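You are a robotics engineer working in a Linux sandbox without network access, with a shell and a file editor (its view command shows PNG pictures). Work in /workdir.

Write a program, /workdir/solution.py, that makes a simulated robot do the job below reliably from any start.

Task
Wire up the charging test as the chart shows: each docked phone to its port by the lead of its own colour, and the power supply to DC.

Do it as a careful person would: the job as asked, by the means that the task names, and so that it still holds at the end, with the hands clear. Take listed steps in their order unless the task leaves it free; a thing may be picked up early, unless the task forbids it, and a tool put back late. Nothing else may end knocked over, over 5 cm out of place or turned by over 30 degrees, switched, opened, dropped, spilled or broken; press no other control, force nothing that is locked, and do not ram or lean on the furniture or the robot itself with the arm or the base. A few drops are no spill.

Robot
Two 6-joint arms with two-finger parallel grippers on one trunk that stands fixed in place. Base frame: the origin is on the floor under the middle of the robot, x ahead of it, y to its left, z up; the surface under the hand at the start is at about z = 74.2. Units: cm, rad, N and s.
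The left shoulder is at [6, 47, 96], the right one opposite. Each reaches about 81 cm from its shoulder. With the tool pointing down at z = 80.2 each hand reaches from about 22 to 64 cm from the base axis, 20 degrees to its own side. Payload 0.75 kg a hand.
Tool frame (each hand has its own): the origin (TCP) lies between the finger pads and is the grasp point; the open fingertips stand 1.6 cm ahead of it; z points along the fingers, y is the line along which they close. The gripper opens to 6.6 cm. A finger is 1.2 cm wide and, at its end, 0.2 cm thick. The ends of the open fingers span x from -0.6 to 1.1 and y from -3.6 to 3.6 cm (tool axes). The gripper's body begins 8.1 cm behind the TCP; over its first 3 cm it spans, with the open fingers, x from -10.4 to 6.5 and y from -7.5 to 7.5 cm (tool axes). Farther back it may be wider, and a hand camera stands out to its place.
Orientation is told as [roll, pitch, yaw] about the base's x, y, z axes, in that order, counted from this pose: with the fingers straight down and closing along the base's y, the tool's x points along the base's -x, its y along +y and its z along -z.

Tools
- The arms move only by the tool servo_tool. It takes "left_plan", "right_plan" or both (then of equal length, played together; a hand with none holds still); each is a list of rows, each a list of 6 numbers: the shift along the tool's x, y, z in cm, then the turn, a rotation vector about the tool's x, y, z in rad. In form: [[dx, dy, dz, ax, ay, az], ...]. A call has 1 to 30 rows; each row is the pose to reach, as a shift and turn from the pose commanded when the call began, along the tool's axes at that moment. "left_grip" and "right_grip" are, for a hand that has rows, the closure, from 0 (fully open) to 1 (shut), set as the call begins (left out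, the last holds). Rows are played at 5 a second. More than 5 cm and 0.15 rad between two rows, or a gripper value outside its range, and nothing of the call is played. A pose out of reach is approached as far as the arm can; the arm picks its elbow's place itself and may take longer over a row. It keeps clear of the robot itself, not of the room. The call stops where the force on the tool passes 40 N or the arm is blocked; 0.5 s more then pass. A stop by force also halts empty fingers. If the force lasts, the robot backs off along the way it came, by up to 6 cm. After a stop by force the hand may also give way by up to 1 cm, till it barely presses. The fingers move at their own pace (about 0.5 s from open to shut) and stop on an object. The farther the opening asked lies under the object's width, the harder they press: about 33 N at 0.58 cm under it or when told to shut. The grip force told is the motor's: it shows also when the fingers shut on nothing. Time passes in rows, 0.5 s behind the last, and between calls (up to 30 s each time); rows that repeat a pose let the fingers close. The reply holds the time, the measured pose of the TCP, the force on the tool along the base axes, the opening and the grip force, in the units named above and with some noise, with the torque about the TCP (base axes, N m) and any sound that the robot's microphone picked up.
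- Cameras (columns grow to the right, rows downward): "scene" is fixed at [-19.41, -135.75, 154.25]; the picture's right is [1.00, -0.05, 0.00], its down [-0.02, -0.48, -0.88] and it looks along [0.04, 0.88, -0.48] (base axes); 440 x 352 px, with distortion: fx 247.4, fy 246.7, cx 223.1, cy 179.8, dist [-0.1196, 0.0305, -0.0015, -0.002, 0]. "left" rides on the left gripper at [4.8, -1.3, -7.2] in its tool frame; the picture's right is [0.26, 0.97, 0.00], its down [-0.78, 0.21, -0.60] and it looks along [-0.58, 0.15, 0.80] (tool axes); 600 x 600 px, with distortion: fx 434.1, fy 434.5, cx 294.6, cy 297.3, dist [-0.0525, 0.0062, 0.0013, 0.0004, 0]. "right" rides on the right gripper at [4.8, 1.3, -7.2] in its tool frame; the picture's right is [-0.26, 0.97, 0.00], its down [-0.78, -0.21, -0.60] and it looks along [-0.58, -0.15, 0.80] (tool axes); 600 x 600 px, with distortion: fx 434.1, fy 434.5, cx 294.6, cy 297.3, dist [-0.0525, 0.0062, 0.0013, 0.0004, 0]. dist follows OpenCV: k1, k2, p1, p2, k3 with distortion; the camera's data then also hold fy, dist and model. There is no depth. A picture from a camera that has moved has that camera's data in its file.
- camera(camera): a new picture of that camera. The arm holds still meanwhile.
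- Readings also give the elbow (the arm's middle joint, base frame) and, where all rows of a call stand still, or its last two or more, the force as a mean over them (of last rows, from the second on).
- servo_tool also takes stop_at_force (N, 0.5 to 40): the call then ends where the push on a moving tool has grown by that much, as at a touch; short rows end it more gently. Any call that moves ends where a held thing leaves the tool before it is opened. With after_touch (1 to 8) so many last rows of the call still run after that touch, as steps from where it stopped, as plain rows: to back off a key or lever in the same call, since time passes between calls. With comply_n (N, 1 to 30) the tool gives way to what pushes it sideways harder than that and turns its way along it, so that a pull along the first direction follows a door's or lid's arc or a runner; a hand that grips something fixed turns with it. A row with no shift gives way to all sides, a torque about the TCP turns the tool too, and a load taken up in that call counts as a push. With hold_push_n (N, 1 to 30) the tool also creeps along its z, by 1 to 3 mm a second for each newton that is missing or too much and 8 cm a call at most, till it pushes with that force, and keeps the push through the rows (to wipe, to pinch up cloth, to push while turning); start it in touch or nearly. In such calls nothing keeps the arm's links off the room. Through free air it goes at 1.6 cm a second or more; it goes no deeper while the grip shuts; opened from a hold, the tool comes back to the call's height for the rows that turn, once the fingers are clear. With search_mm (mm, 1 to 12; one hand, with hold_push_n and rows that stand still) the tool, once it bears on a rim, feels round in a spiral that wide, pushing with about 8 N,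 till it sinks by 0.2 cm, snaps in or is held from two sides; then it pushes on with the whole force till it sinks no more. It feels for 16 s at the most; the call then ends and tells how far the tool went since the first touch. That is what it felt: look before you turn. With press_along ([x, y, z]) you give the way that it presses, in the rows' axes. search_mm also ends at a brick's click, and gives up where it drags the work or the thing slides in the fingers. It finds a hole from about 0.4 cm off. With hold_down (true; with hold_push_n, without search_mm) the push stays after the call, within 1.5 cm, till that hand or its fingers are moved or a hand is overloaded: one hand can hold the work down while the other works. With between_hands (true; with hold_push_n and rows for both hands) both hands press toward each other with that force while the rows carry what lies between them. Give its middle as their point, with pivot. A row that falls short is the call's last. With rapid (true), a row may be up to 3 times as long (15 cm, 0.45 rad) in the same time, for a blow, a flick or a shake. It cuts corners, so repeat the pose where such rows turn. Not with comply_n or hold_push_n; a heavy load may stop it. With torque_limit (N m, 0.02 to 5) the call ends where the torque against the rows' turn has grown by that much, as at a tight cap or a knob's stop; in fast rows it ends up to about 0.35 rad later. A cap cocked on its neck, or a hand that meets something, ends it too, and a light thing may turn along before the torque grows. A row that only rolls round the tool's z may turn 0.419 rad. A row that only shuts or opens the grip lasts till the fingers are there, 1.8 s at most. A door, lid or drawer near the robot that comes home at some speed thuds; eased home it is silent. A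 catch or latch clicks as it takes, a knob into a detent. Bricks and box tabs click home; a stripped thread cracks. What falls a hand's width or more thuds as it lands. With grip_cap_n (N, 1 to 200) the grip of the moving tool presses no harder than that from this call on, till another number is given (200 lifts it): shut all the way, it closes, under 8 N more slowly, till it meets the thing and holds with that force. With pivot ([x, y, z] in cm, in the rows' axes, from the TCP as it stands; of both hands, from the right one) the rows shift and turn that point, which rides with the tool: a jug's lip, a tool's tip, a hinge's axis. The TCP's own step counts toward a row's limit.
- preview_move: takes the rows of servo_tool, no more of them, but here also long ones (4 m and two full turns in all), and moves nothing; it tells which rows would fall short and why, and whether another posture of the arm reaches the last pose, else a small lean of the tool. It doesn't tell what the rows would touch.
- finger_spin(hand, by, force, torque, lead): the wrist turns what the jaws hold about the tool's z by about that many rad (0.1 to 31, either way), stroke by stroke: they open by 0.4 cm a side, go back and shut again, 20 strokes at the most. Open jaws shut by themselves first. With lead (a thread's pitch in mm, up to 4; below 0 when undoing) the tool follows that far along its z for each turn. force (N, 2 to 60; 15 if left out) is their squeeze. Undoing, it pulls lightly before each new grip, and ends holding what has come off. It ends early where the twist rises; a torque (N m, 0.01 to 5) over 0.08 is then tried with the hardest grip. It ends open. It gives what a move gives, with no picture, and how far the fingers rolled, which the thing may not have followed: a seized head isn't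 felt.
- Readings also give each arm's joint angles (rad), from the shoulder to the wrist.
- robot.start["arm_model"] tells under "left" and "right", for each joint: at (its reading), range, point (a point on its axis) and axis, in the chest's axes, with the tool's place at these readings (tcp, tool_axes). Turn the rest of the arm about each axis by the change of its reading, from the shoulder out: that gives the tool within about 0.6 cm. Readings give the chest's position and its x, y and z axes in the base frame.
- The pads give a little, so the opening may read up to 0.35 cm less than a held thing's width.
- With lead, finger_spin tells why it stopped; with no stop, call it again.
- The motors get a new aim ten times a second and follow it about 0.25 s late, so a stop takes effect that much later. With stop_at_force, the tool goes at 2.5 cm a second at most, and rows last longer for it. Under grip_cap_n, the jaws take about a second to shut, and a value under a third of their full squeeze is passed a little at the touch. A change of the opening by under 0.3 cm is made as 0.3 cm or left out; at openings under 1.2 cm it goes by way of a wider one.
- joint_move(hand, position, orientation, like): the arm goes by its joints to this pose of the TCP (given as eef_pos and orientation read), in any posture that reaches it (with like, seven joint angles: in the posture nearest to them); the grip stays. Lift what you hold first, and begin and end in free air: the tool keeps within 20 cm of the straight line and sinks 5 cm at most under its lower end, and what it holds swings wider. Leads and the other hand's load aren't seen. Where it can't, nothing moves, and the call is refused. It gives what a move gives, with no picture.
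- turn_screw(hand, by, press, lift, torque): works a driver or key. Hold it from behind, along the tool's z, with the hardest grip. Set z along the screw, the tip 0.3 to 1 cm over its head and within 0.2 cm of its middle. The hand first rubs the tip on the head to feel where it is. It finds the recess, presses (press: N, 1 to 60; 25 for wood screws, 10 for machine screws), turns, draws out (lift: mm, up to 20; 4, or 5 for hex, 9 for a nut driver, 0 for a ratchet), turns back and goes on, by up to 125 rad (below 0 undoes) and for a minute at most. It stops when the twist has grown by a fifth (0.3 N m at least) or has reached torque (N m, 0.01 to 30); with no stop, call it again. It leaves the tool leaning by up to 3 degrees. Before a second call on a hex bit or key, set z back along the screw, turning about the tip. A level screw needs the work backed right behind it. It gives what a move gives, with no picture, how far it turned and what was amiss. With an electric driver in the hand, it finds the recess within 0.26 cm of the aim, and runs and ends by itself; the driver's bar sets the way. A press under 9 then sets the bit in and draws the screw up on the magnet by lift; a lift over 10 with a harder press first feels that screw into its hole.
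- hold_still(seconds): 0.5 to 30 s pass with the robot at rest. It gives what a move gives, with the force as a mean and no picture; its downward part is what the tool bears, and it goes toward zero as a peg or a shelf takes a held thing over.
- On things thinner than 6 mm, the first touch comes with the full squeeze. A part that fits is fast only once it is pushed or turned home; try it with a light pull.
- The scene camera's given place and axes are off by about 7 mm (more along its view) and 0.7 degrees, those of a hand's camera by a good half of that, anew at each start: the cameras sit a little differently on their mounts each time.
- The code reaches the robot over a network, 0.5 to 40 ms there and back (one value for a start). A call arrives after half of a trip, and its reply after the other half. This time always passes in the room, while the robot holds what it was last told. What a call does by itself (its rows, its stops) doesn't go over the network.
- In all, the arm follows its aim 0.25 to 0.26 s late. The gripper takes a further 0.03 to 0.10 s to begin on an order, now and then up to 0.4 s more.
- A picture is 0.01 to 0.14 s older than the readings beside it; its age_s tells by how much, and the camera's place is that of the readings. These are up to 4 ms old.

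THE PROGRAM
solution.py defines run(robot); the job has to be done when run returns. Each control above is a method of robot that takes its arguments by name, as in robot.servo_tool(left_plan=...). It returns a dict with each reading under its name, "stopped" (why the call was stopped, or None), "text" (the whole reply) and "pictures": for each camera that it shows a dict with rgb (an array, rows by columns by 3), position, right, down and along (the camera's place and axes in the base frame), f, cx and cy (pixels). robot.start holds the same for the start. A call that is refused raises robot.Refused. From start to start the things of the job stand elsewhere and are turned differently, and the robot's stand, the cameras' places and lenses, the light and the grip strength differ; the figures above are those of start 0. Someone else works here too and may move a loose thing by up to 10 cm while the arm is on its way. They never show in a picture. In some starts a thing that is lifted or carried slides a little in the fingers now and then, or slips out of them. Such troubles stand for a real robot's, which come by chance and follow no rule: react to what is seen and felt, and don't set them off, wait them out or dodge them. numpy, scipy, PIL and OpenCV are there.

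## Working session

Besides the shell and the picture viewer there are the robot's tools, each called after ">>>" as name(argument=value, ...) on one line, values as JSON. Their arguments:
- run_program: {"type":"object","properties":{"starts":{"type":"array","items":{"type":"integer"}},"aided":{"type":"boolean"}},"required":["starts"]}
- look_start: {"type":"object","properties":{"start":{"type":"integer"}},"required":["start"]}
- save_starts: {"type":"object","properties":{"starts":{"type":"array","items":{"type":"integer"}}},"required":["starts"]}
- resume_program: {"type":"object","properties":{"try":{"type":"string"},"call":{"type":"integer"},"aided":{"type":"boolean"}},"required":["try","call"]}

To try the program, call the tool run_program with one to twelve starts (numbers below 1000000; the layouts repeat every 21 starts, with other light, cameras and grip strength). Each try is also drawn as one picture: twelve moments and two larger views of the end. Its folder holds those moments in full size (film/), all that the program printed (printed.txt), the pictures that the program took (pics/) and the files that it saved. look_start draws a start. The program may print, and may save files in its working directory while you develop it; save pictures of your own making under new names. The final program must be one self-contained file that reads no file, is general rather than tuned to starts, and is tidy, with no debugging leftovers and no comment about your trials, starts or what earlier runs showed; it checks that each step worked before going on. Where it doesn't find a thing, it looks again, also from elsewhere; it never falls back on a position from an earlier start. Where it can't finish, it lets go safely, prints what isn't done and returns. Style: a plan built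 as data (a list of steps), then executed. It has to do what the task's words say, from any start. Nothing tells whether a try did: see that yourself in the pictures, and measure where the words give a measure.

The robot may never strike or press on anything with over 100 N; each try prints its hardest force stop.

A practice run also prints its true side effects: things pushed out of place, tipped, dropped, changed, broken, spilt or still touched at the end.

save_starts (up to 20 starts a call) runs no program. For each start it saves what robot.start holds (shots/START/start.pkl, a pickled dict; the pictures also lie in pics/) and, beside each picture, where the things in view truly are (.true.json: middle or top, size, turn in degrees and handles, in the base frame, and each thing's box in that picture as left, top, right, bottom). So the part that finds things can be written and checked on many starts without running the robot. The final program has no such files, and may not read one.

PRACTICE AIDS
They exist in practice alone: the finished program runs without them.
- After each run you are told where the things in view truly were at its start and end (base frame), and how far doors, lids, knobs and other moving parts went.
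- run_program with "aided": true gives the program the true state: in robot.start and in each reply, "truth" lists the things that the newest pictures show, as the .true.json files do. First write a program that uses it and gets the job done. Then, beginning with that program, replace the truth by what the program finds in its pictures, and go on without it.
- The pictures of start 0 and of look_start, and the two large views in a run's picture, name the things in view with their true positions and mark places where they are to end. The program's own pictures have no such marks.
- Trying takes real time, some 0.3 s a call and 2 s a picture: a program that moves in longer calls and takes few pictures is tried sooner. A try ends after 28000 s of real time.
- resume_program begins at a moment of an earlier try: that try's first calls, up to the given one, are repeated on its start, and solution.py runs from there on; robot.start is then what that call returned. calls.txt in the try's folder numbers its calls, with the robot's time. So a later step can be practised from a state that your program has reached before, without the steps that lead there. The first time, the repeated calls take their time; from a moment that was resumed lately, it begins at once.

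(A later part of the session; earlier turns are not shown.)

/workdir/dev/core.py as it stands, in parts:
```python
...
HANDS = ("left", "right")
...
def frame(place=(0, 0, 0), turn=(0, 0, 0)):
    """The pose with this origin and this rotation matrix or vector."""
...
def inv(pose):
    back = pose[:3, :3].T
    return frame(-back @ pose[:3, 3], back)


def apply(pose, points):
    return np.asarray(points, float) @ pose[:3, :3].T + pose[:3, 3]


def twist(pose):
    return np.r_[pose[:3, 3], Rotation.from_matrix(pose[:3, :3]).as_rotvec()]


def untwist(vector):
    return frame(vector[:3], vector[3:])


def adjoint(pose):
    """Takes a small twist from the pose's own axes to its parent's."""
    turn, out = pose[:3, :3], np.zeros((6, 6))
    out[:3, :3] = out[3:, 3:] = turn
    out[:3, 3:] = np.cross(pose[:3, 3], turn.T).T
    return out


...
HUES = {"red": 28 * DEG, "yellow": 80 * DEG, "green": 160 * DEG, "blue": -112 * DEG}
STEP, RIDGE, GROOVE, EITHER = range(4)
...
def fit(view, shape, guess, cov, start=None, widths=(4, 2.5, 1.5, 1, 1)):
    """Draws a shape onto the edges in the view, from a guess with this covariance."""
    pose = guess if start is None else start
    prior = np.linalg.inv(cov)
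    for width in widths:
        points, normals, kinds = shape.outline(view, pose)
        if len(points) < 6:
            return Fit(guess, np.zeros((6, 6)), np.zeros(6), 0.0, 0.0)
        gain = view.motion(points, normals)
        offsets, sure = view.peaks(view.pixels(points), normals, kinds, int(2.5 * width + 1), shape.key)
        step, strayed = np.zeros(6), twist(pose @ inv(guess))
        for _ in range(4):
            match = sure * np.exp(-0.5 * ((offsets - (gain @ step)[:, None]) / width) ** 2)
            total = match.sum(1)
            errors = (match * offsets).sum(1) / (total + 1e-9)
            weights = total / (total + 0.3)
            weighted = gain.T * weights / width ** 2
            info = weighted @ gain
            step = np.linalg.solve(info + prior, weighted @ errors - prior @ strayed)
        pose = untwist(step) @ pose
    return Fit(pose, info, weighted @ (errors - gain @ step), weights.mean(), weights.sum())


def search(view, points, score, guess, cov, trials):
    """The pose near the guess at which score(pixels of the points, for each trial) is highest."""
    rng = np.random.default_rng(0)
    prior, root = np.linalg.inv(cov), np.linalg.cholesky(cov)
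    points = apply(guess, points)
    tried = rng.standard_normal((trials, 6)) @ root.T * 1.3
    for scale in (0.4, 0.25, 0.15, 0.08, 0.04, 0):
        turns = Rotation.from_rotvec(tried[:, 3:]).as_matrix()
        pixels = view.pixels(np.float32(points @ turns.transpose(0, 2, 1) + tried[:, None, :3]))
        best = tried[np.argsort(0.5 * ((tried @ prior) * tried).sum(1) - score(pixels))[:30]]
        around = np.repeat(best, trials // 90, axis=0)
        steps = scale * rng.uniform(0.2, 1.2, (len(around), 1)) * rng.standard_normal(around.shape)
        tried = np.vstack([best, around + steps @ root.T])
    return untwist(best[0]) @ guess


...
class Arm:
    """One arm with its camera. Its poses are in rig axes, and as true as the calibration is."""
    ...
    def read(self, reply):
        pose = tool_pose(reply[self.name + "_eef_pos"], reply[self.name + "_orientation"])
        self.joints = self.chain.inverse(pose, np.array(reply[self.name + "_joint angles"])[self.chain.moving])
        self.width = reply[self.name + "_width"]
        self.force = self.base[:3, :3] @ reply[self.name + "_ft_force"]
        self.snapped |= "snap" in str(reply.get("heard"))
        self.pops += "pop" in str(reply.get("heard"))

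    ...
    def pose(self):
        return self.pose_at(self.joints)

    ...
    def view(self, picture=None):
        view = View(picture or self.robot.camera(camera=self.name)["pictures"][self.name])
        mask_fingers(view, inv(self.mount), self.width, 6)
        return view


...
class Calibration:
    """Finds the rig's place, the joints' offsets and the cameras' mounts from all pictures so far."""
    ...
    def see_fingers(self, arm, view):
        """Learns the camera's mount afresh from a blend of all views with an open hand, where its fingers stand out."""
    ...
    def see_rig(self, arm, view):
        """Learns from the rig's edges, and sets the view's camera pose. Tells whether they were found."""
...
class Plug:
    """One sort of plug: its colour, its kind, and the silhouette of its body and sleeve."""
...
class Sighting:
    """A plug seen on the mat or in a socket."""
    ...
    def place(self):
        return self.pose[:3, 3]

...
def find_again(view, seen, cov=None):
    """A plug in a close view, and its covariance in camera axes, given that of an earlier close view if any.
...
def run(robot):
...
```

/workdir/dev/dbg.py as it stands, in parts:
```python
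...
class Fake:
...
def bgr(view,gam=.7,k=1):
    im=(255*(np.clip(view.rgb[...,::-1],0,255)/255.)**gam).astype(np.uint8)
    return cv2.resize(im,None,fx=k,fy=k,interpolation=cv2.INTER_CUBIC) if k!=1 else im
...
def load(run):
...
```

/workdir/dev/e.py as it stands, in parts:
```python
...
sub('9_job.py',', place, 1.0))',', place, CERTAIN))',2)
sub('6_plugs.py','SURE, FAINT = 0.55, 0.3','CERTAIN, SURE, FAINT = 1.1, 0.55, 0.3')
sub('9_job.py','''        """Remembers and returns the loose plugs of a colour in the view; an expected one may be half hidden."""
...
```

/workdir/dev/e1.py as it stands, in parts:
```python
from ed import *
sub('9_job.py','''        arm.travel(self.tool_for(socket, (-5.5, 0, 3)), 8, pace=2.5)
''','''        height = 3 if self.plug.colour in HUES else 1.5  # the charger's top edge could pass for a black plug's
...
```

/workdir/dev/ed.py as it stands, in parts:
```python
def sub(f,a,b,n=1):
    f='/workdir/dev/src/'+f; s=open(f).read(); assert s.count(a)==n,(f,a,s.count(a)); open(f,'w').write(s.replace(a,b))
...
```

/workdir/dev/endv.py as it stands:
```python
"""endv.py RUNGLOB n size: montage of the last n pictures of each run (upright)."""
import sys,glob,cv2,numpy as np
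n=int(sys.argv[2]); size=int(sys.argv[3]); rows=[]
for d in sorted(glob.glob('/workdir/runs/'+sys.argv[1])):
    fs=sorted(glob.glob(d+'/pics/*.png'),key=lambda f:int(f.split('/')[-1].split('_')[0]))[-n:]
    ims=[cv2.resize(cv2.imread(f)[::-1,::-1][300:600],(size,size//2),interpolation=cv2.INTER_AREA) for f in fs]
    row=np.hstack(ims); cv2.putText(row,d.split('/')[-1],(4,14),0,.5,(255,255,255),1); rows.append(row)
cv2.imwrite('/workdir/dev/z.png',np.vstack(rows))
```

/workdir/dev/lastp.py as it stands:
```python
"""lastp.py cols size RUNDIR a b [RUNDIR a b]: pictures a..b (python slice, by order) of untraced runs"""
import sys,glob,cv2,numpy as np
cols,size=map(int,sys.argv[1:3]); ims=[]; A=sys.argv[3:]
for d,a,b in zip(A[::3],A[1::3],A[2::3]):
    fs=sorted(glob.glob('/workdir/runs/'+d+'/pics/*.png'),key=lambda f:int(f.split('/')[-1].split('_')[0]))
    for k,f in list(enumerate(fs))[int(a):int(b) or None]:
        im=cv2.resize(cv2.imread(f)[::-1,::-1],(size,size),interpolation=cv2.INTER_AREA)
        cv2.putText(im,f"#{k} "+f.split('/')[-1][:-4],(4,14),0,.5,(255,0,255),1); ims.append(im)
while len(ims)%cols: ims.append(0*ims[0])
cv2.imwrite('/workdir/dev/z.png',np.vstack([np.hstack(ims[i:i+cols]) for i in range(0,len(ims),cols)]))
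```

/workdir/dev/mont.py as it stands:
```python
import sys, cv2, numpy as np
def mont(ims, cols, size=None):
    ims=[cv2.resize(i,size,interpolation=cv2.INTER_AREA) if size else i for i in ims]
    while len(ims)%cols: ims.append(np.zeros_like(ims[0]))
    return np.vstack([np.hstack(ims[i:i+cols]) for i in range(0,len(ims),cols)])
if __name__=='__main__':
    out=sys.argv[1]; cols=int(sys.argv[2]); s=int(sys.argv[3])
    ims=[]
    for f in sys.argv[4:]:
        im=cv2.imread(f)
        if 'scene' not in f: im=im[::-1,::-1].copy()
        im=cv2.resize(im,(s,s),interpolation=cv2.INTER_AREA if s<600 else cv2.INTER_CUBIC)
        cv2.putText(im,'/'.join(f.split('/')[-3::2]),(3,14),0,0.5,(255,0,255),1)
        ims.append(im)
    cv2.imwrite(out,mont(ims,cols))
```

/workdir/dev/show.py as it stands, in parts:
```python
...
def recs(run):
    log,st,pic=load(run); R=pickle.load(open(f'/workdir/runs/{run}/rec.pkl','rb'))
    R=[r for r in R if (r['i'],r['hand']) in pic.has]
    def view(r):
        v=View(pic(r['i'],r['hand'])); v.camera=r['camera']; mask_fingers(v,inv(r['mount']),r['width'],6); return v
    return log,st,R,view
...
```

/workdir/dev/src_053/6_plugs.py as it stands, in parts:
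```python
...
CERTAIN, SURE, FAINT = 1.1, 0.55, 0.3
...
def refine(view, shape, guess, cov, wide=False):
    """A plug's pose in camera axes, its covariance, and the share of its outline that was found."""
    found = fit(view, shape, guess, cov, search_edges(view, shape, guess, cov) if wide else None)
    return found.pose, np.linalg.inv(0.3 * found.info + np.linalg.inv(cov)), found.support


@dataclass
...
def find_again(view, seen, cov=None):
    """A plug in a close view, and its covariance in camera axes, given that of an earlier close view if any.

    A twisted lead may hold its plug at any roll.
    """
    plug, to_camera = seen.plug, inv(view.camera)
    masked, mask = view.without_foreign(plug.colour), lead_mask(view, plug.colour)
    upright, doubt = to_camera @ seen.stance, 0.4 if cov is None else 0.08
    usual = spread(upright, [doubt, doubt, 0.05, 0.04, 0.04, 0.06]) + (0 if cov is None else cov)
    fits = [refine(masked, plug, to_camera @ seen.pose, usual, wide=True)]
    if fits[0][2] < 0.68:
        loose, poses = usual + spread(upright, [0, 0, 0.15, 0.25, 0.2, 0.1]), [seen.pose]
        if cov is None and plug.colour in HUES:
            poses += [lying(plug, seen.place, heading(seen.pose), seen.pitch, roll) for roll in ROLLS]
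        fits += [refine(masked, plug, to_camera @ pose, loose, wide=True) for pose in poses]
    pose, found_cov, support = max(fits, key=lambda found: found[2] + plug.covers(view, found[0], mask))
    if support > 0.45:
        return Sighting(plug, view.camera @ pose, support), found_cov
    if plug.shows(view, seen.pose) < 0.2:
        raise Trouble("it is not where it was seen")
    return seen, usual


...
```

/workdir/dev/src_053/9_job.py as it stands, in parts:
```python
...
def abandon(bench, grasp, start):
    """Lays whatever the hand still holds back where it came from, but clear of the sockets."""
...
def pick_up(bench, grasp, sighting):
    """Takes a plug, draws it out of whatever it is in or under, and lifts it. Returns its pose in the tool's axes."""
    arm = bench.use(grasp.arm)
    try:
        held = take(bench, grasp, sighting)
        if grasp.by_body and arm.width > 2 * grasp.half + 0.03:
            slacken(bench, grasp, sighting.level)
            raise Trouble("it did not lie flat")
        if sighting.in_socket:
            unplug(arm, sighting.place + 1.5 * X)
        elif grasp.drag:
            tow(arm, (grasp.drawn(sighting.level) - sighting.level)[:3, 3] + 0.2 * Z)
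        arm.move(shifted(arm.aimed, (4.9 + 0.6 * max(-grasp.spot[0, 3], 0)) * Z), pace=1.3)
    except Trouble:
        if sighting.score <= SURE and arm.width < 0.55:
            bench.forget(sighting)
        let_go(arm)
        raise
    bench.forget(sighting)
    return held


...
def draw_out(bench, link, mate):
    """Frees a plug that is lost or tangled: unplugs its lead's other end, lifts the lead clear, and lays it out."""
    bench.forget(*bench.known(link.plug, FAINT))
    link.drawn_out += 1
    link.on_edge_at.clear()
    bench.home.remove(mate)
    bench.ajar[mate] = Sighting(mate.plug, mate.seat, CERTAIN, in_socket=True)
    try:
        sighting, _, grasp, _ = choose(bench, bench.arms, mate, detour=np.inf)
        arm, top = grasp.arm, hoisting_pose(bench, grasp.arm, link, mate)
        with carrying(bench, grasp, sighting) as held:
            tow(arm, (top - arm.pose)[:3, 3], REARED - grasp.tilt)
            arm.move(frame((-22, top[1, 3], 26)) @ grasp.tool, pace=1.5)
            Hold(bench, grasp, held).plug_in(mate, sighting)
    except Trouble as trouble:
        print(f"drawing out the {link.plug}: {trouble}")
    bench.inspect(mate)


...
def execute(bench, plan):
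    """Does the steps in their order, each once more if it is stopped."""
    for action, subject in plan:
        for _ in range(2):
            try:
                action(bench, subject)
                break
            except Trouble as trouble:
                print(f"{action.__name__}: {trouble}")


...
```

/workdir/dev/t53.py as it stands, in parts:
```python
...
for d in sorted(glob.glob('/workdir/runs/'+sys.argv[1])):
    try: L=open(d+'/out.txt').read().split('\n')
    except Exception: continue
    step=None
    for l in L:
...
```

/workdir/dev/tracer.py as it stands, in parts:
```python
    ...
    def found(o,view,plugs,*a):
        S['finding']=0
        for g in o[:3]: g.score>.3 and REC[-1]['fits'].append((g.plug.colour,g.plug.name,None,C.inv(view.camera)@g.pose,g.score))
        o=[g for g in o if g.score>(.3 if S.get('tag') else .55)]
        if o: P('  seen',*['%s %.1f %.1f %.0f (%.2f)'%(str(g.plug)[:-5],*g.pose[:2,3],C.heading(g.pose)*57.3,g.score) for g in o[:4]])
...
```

```bash
cd /workdir/dev; ls ../runs/055_start222/pics/*.png | wc -l; python3 - <<'EOF'
import subprocess,cv2,numpy as np
o=[]
for g in ['055_start22[2-57-9]','055_start230','055_start24*']:
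    subprocess.run(f"python3 endv.py '{g}' 5 280",shell=True); o.append(cv2.imread('z.png'))
cv2.imwrite('z1.png',np.vstack(o))
EOF
python3 lastp.py 8 240 055_start222 20 68
```

```text
326
```

View /workdir/dev/z1.png

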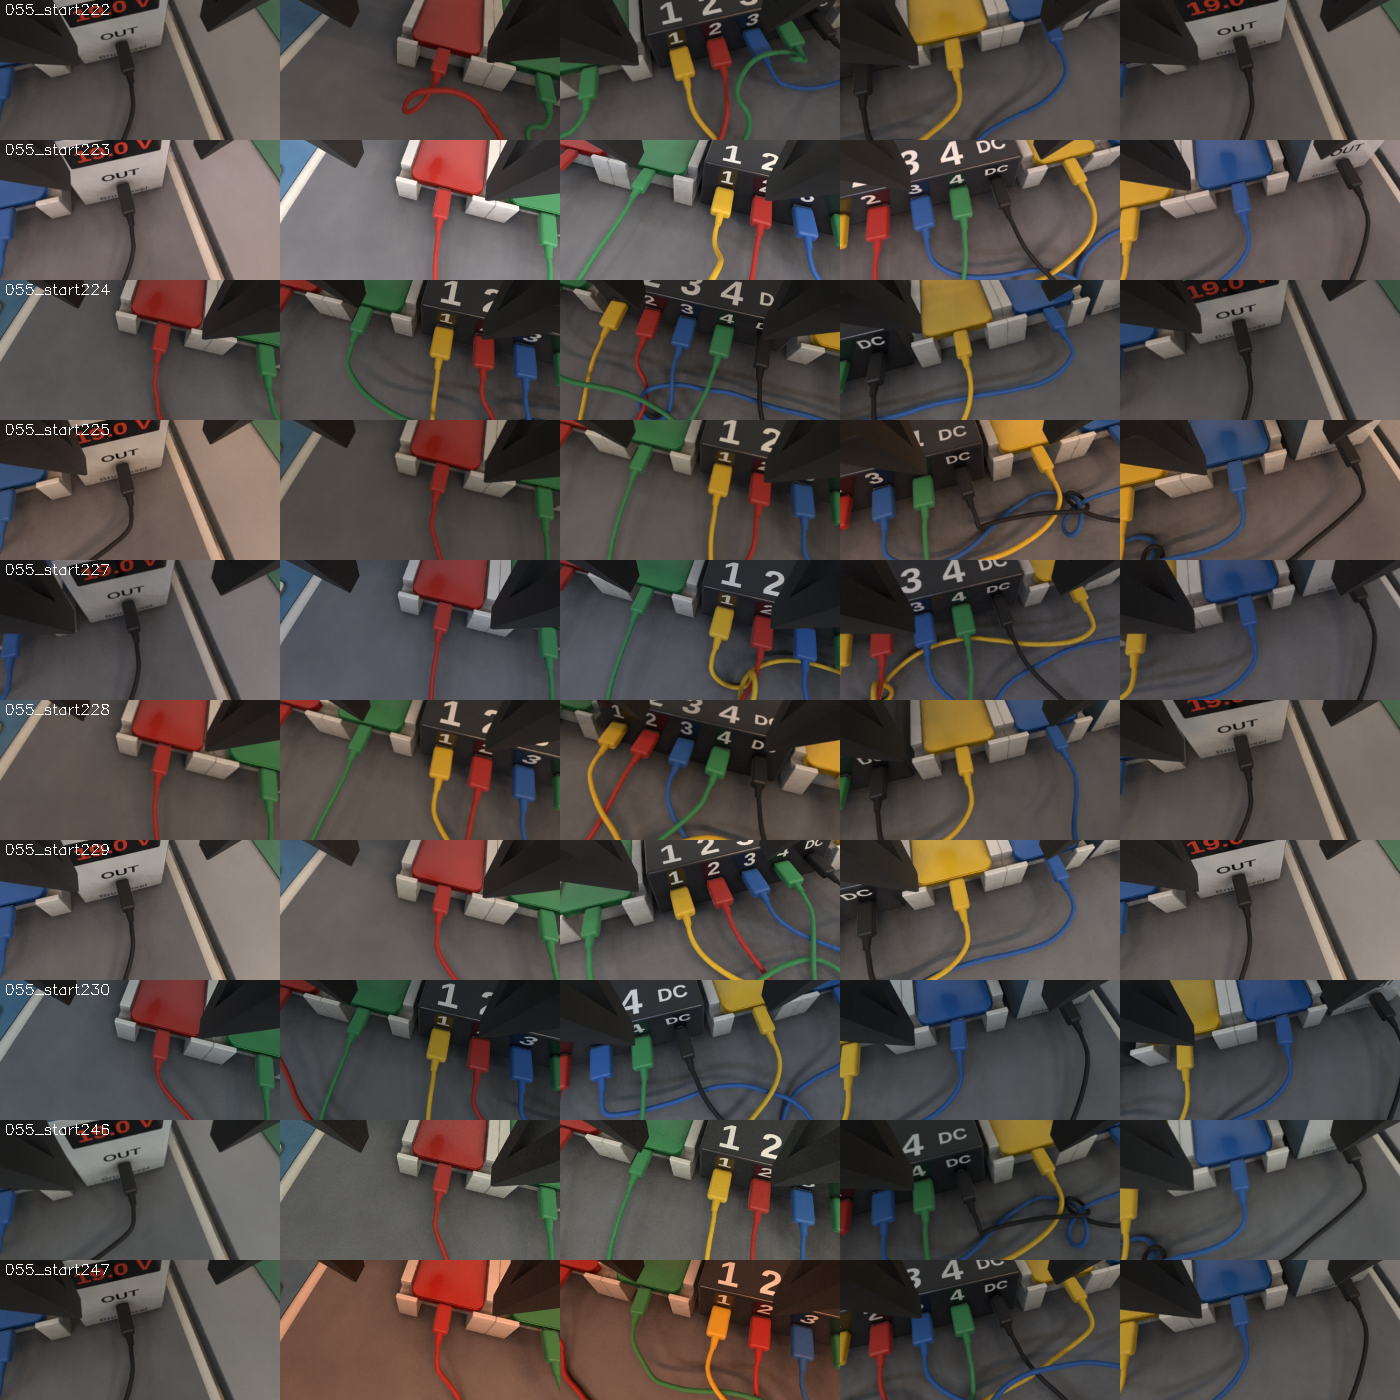

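View /workdir/dev/z.png

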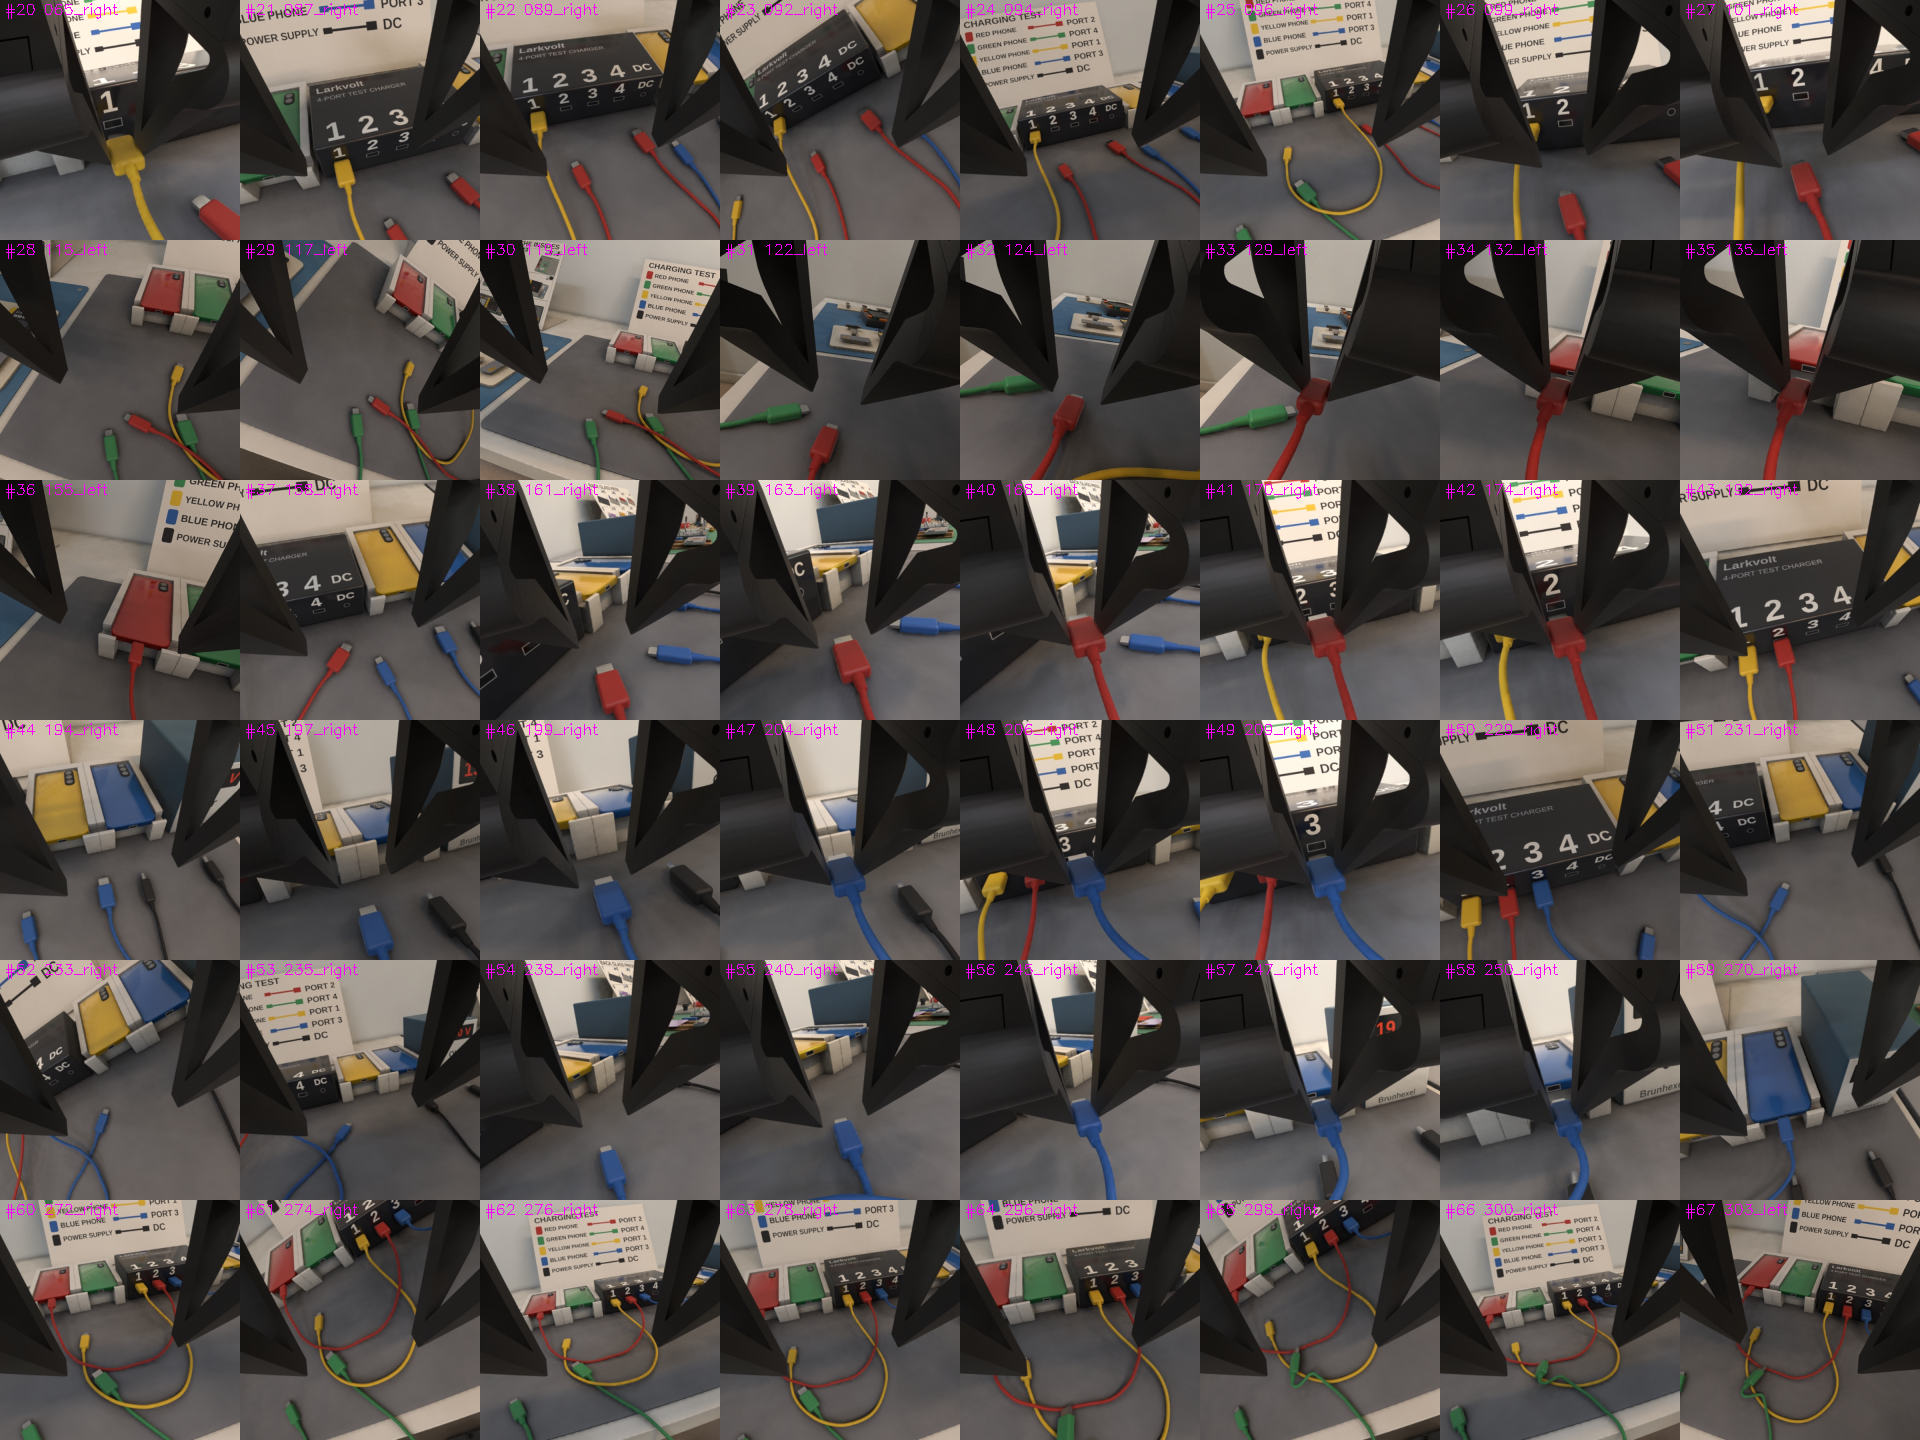

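```bash
cd /workdir/dev; python3 lastp.py 5 380 055_start222 60 61 055_start222 64 73
```

```text
(no output)
```

View /workdir/dev/z.png

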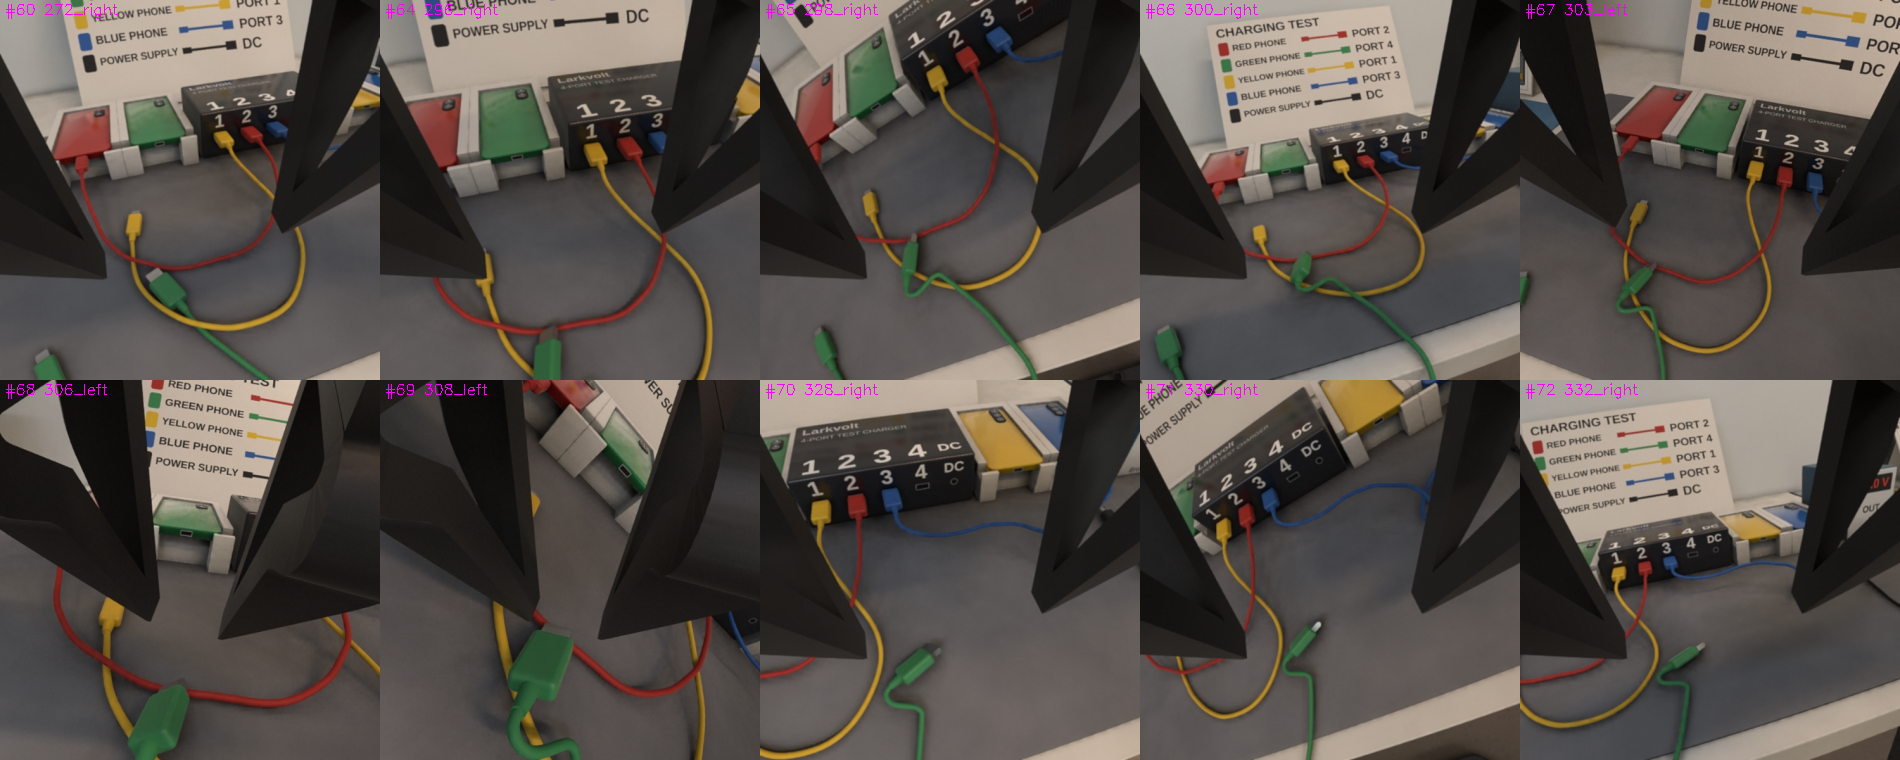

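```bash
cd /workdir/dev; cp core.py core_old.py; python3 - <<'EOF'
from ed import *
sub('1_geometry.py','''def adjoint(pose):''','''def screw(vector):
    """The motion of a twist, which keeps its axis in place even where the turn is large."""
    half = frame(turn=vector[3:] / 2)
    return half @ frame(vector[:3]) @ half


def unscrew(pose):
    turn = twist(pose)[3:]
    return np.r_[apply(frame(turn=-turn / 2), pose[:3, 3]), turn]


def adjoint(pose):''')
sub('2_pictures.py','np.zeros(6), twist(pose @ inv(guess))','np.zeros(6), unscrew(pose @ inv(guess))')
sub('2_pictures.py','pose = untwist(step) @ pose','pose = screw(step) @ pose')
sub('2_pictures.py','''        turns = Rotation.from_rotvec(tried[:, 3:]).as_matrix()
        pixels = view.pixels(np.float32(points @ turns.transpose(0, 2, 1) + tried[:, None, :3]))
''','''        halves = Rotation.from_rotvec(-tried[:, 3:] / 2).as_matrix()
        pixels = view.pixels(np.float32((points @ halves + tried[:, None, :3]) @ halves))
''')
sub('2_pictures.py','return untwist(best[0]) @ guess','return screw(best[0]) @ guess')
EOF
sh build.sh; python3 t60.py; cat tracer.py | head -70
```

```text
rig 0.23 [-9.7 13.9 12.6]
055_start226 [(1.1, 13.21, 0.26), (1.0, 13.41, 0.26), (1.0, 13.38, 0.27), (1.0, 13.34, 0.28), (1.0, 13.23, 0.26), (1.0, 13.22, 0.26), (1.0, 13.22, 0.25), (1.0, 13.21, 0.25)]
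rig 0.42 [-8.7 20.1 12.4]
055_start238 [(2.3, 13.96, 0.24), (2.0, 13.8, 0.3), (2.0, 13.51, 0.3), (1.9, 13.46, 0.31), (1.9, 13.41, 0.3), (1.8, 13.64, 0.29), (1.8, 13.58, 0.3), (1.8, 13.55, 0.31)]
"""Development wrapper: runs core.run with a log."""
import sys; sys.path.insert(0,'/workdir/dev')
import pickle, builtins, time, traceback
import numpy as np
from scipy.spatial.transform import Rotation
from wrap import Logged
np.set_printoptions(precision=2,suppress=True,linewidth=200)
def eul(T): return np.r_[T[:3,3],Rotation.from_matrix(T[:3,:3]).as_euler('xyz',True)]
def traced(C,robot,main=None):
    r=Logged(robot); OUT=open('out.txt','w'); REC=[]; S={'pic':0}
    def P(*a): builtins.print('%4d'%(len(r.log)-1),*a,file=OUT,flush=True)
    def both(*a): P('!!',*a); builtins.print(len(r.log)-1,*a)
    C.print=both; undo=[]
    def hook(obj,name,after=None,before=None):
        f=getattr(obj,name)
        def g(*a,**k):
            if before: before(*a,**k)
            o=f(*a,**k)
            if after: after(o,*a,**k)
            return o
        g.__name__=name; setattr(obj,name,g); undo.append((obj,name,f))
    def rig(o,c,arm,view):
        view.index=len(r.log)-1; S['cal']=c
        REC.append(dict(i=view.index,hand=arm.name,camera=view.camera,mount=arm.mount,width=arm.width,rig=c.rig,ok=o,fits=[],tag=S.get('tag','')))
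    hook(C.Calibration,'see_rig',rig)
    def ref(o,view,plug,guess,cov,wide=False):
        if S.get('finding'): return
        REC[-1]['fits'].append((plug.colour,plug.name,guess,o[0],o[2]))
        P('   fit',plug,'wide' if wide else '',round(o[2],2),'moved',eul(C.inv(guess@plug.nose)@o[0]@plug.nose),'' if REC[-1]['ok'] else 'norig')
    hook(C,'refine',ref)
    def found(o,view,plugs,*a):
        S['finding']=0
        for g in o[:3]: g.score>.3 and REC[-1]['fits'].append((g.plug.colour,g.plug.name,None,C.inv(view.camera)@g.pose,g.score))
        o=[g for g in o if g.score>(.3 if S.get('tag') else .55)]
        if o: P('  seen',*['%s %.1f %.1f %.0f (%.2f)'%(str(g.plug)[:-5],*g.pose[:2,3],C.heading(g.pose)*57.3,g.score) for g in o[:4]])
    hook(C,'find_plugs',found,lambda *a:S.update(finding=1))
    def con(b,step,*a,**k):
        S['tag']=str(step)
        if step not in b.home: P('== STEP',step)
    hook(C,'work_at',None,con); hook(C,'draw_out',None,lambda b,l,m:P('== STEP',m,'DRAW OUT')); hook(C,'lay_aside',None,con)
    hook(C,'pick_up',lambda o,b,g,s,*a:P('  gripped',g.arm.width,eul(g.tool@o)),lambda b,g,s,*a:P('  pick',g.arm.name,'tilt %.0f'%(g.tilt*57.3),'spot',g.spot[:2,3],'gap',g.gap,'drag %.1f'%g.drag,eul(s.pose)))
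    hook(C,'make_plan',lambda o,b,p,c:P('PLAN',[a.__name__[0]+':'+str(s) for a,s in o if a.__name__!='review'],'rig',b.calibration.state[:4]))
    hook(C.Hold,'approach',lambda o,h,s:P('  approach',o,h.tip(s),'slack %.1f'%h.arm.slack(h.arm.pose)))
    def pb(h,s): S['push']=(h,s); S['trail']=[]
    def pa(o,h,s): S['push']=None; P('  push',h.arm.snapped,' '.join(S['trail']))
    hook(C.Hold,'push',pa,pb)
    hook(C,'unplug',lambda o,a,p:P('  unplugged at',S['F'],a.width))
    def give(o,a,f,p): S['F']=f
    hook(C.Arm,'give',give)
    def gl(o,a,*x,**k):
        if S.get('push'): h,s=S['push']; S['trail'].append('%.0f%s:%.2f,%.2f,%.2f'%(S['F'][0],'%+.0f'%S['F'][1] if abs(S['F'][1])>.5 else '',*h.tip(s)))
    hook(C.Arm,'glide',gl)
    def pl(o,a,*x,**k):
        rep=r.log[-1][2]
        if rep['stopped']: P('  STOP',rep['stopped'][:100])
        if rep.get('heard'): P('  heard',rep['heard'])
        ex=[l[-110:] for l in rep['text'].split('\n') if 'out of reach' in l or not l.startswith(('left','right','t:','chest','stop','heard'))]
        if ex: P('  note',ex)
    hook(C.Arm,'play',pl)
    def tw(o,a,*x,**k):
        if S.get('tow'):
            way,p0,a0,tr=S['tow']; u=C.unit(way); tr.append('%.1f/%.0f'%((a.aimed-a0-a.pose+p0)[:3,3]@u,-a.force@u))
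    hook(C.Arm,'move',tw)
    tow0=C.tow
    def tow(a,way,*x):
        S['tow']=(way,a.pose,a.aimed,[])
        try: tow0(a,way,*x)
        finally: P('  tow',*S.pop('tow')[3])
    C.tow=tow; undo.append((C,'tow',tow0))
    hook(C,'lower',None,lambda a,g,*x:P('  lower',g[:3,3],C.tool_angles(g)*57.3,a.width))
```

```bash
cd /workdir/dev; grep -n "def load" -A22 dbg.py | head -40; cat > t61.py <<'EOF'
from show import *
import core as N, core_old as O, types
from multiprocessing import Pool
cv2.setNumThreads(1)
def one(run):
    log,st,R,view=recs(run); _,_,pic=load(run); out=[]
    for r in R:
        F=r['fits']
        if not F or F[0][2] is None or not 1.8<r['width']<3.3: continue
        prev=[q for q in R if q['i']==r['i']-2 and 1.8<q['width']<3.3]
        nxt=[q for q in R if q['i']==r['i']+2 and 1.8<q['width']<3.3]
        if prev or not nxt: continue
        res=[]
        for M in (O,N):
            plug=M.Plug(F[0][0],F[0][1]); s=M.Sighting(plug,r['camera']@F[0][2],.8); s.in_socket=s.place[2]>2.5
            try:
                a,cov=M.find_again(view(r),s); b,_=M.find_again(view(nxt[0]),a,cov)
            except M.Trouble: a=b=s
            res.append((a.score if a is not s else 0,b.score if b is not a else 0,b))
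        (a0,b0,p0),(a1,b1,p1)=res
        out.append((run,r['i'],a0,a1,b0,b1,np.linalg.norm(p0.place-p1.place),p0.roll*57.3,p1.roll*57.3))
    return out
if __name__=='__main__':
    runs=sorted(d.split('/')[-1] for g in ('046','049','053') for d in glob.glob(f'/workdir/runs/{g}_*'))
    A=sum(Pool(2).map(one,runs,1),[]); V=np.array([a[2:] for a in A]); print(len(A),V[:,:5].mean(0).round(4).tolist())
    for a in A:
        if a[6]>.12 or abs(a[4]-a[5])>.05 or abs(a[7]-a[8])>6: print(*a[:2],np.round(a[2:],2).tolist())
EOF
time timeout 570 python3 t61.py
```

```text
25:def load(run):
26-    run='/workdir/runs/'+run; log=pickle.load(open(run+'/log.pkl','rb'))
27-    files={h:sorted(glob.glob(f'{run}/pics/*_{h}.png'),key=lambda f:int(f.split('/')[-1].split('_')[0])) for h in HANDS}; n={h:0 for h in HANDS}; pics={}
28-    for i,(name,k,o) in enumerate(log):
29-        for h in o['pictures']:
30-            if h in HANDS: pics[i,h]=files[h][n[h]]; n[h]+=1
31-    def pic(i,h): return {**log[i][2]['pictures'][h],'rgb':cv2.imread(pics[i,h])[...,::-1]}
32-    st={**log[0][2],'pictures':{h:pic(0,h) for h in HANDS if (0,h) in pics}}; pic.has=pics
33-    return log,st,pic
34-def restore(run):
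35-    log,st,pic=load(run); state,rec=pickle.load(open(f'/workdir/runs/{run}/rec.pkl','rb'))
36-    arms={h:Arm(Fake(st),h) for h in HANDS}; c=Calibration(list(arms.values())); c.state=state
37-    for a in arms.values(): a.errors=state[c.columns(a)]
38-    def view(r):
39-        a=arms[r['hand']]; a.joints=r['joints']; a.width=r['width']; return a,a.view(pic(r['i'],r['hand']))
40-    return c,rec,view
475 [0.7446, 0.7447, 0.7305, 0.7308, 0.0094]
046_start100 283 [0.71, 0.74, 0.76, 0.76, 0.13, -1.6, -1.08]
046_start84 249 [0.75, 0.74, 0.76, 0.76, 0.15, -74.79, -73.94]
049_start120 698 [0.69, 0.7, 0.72, 0.72, 0.35, 9.93, 4.71]
053_start141 461 [0.7, 0.69, 0.72, 0.72, 0.34, 7.39, 3.3]
053_start142 300 [0.74, 0.74, 0.74, 0.75, 0.14, 1.77, 3.94]
053_start162 463 [0.7, 0.69, 0.72, 0.72, 0.36, 8.98, 2.62]
real	1m54.023s
user	3m29.907s
sys	0m7.716s
```

```bash
cd /workdir/dev; cat > t62.py <<'EOF'
from dbg import *
import core as N, core_old as O
from multiprocessing import Pool
cv2.setNumThreads(1)
def one(run):
    log,st,pic=load(run); res=[]
    idx=[(0,'left'),(0,'right')]+sorted(k for k in pic.has if k[0]>0 and log[k[0]][0]=='camera')[:8]
    for M in (O,N):
        arms={h:M.Arm(Fake(st),h) for h in HANDS}; c=M.Calibration(list(arms.values())); ok=''
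        for i,h in idx:
            a=arms[h]; a.read(log[i][2]); v=a.view(pic(i,h)); c.see_fingers(a,v); ok+=str(int(c.see_rig(a,v)))
        res.append((ok,c.state))
    d=np.abs(res[0][1]-res[1][1]); return run,res[0][0],res[1][0],round(float(d[:3].max()),2),round(float(d[4:].max()),2)
if __name__=='__main__':
    runs=sorted(d.split('/')[-1] for g in ('034','037','046','049','053') for d in glob.glob(f'/workdir/runs/{g}_*'))
    A=Pool(2).map(one,runs,1); print(len(A),np.max([a[3:] for a in A],0))
    for a in A:
        if '0' in a[1]+a[2] or a[3]>.05 or a[4]>.05: print(*a)
EOF
time timeout 570 python3 t62.py
```

```text
multiprocessing.pool.RemoteTraceback: 
"""
Traceback (most recent call last):
  File "/workdir/dev/t62.py", line 11, in one
    a=arms[h]; a.read(log[i][2]); v=a.view(pic(i,h)); c.see_fingers(a,v); ok+=str(int(c.see_rig(a,v)))
               ~~~~~~^^^^^^^^^^^
  File "/workdir/dev/core_old.py", line 546, in read
    pose = tool_pose(reply[self.name + "_eef_pos"], reply[self.name + "_orientation"])
                     ~~~~~^^^^^^^^^^^^^^^^^^^^^^^^
KeyError: 'left_eef_pos'
"""

The above exception was the direct cause of the following exception:

Traceback (most recent call last):
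  File "/workdir/dev/t62.py", line 16, in <module>
    A=Pool(2).map(one,runs,1); print(len(A),np.max([a[3:] for a in A],0))
KeyError: 'left_eef_pos'

real	0m23.386s
user	0m43.590s
sys	0m2.082s
```

```bash
cd /workdir/dev; sed -i 's/a.read(log\[i\]\[2\])/a.read(log[max(i-1,0)][2])/' t62.py; time timeout 570 python3 t62.py
```

```text
56 [0.14 0.01]
037_start63 0111111111 0111111111 0.0 0.0
046_start91 0111111111 1111111111 0.14 0.01
049_start94 1111111111 0111111111 0.01 0.0
real	2m19.150s
user	4m26.499s
sys	0m5.917s
```

```bash
cd /workdir/dev; python3 - <<'EOF'
from ed import *
sub('6_plugs.py','''if wide else None)
    return found.pose,''','''if wide else None)
    if np.linalg.norm((found.pose - guess)[:3, 3]) > 3:
        return guess, cov, 0.0
    return found.pose,''')
sub('6_plugs.py','if cov is None and plug.colour in HUES:','if cov is None and plug.colour in HUES and not seen.in_socket:')
sub('9_job.py','''    except Trouble:
        if sighting.score <= SURE''','''    except Exception:
        if sighting.score <= SURE''')
sub('9_job.py','''    except Trouble:
        abandon(''','''    except Exception:
        abandon(''')
sub('9_job.py','''each once more if it is stopped."""''','''each once more if anything breaks it off."""''')
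sub('9_job.py','''            except Trouble as trouble:
                print(f"{action.__name__}''','''            except Exception as trouble:
                print(f"{action.__name__}''')
EOF
sh build.sh; cat > t63.py <<'EOF'
import re
from show import *
ims=[]
for d in sorted(x for g in ('034','037','046','049','053') for x in glob.glob(f'/workdir/runs/{g}_*')):
    L=open(d+'/out.txt').read().split('\n'); run=d.split('/')[-1]; got=None
    for n,l in enumerate(L):
        if '== STEP' in l: name=' '.join(l.split()[3:5])
        if ' pick ' in l and 'gap 0.45' in l:
            i=int(l.split()[0]); w=next((x.split()[2] if 'gripped' in x else 'FAIL' for x in L[n:] if 'gripped' in x or '!!' in x),'')
            got=got or recs(run); R,view=got[2:]
            desc=re.sub(r'\s+',' ',l[l.index('tilt'):l.index('[',l.index('drag'))]).replace('gap 0.45','')
            for r in R:
                f=[f for f in r['fits'] if f[2] is None and f[0]==name.split()[0]]
                if r['i']>i and f:
                    v=view(r); c=v.pixels(apply(f[0][3],-2*X)); im=cv2.resize(cv2.getRectSubPix(bgr(v),(240,240),tuple(map(float,c))),(160,160),interpolation=cv2.INTER_AREA)
                    for k,t in enumerate([f"{run[1:3]}/{run[9:]} {i} {w}",desc.replace('tilt ','t').replace('spot','').replace('drag ','d')]): cv2.putText(im,t,(2,11+k*144),0,.36,(255,255,255),1)
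                    ims.append(im); break
print(len(ims)); cv2.imwrite('z.png',mont(ims,10))
EOF
python3 t63.py
```

```text
73
```

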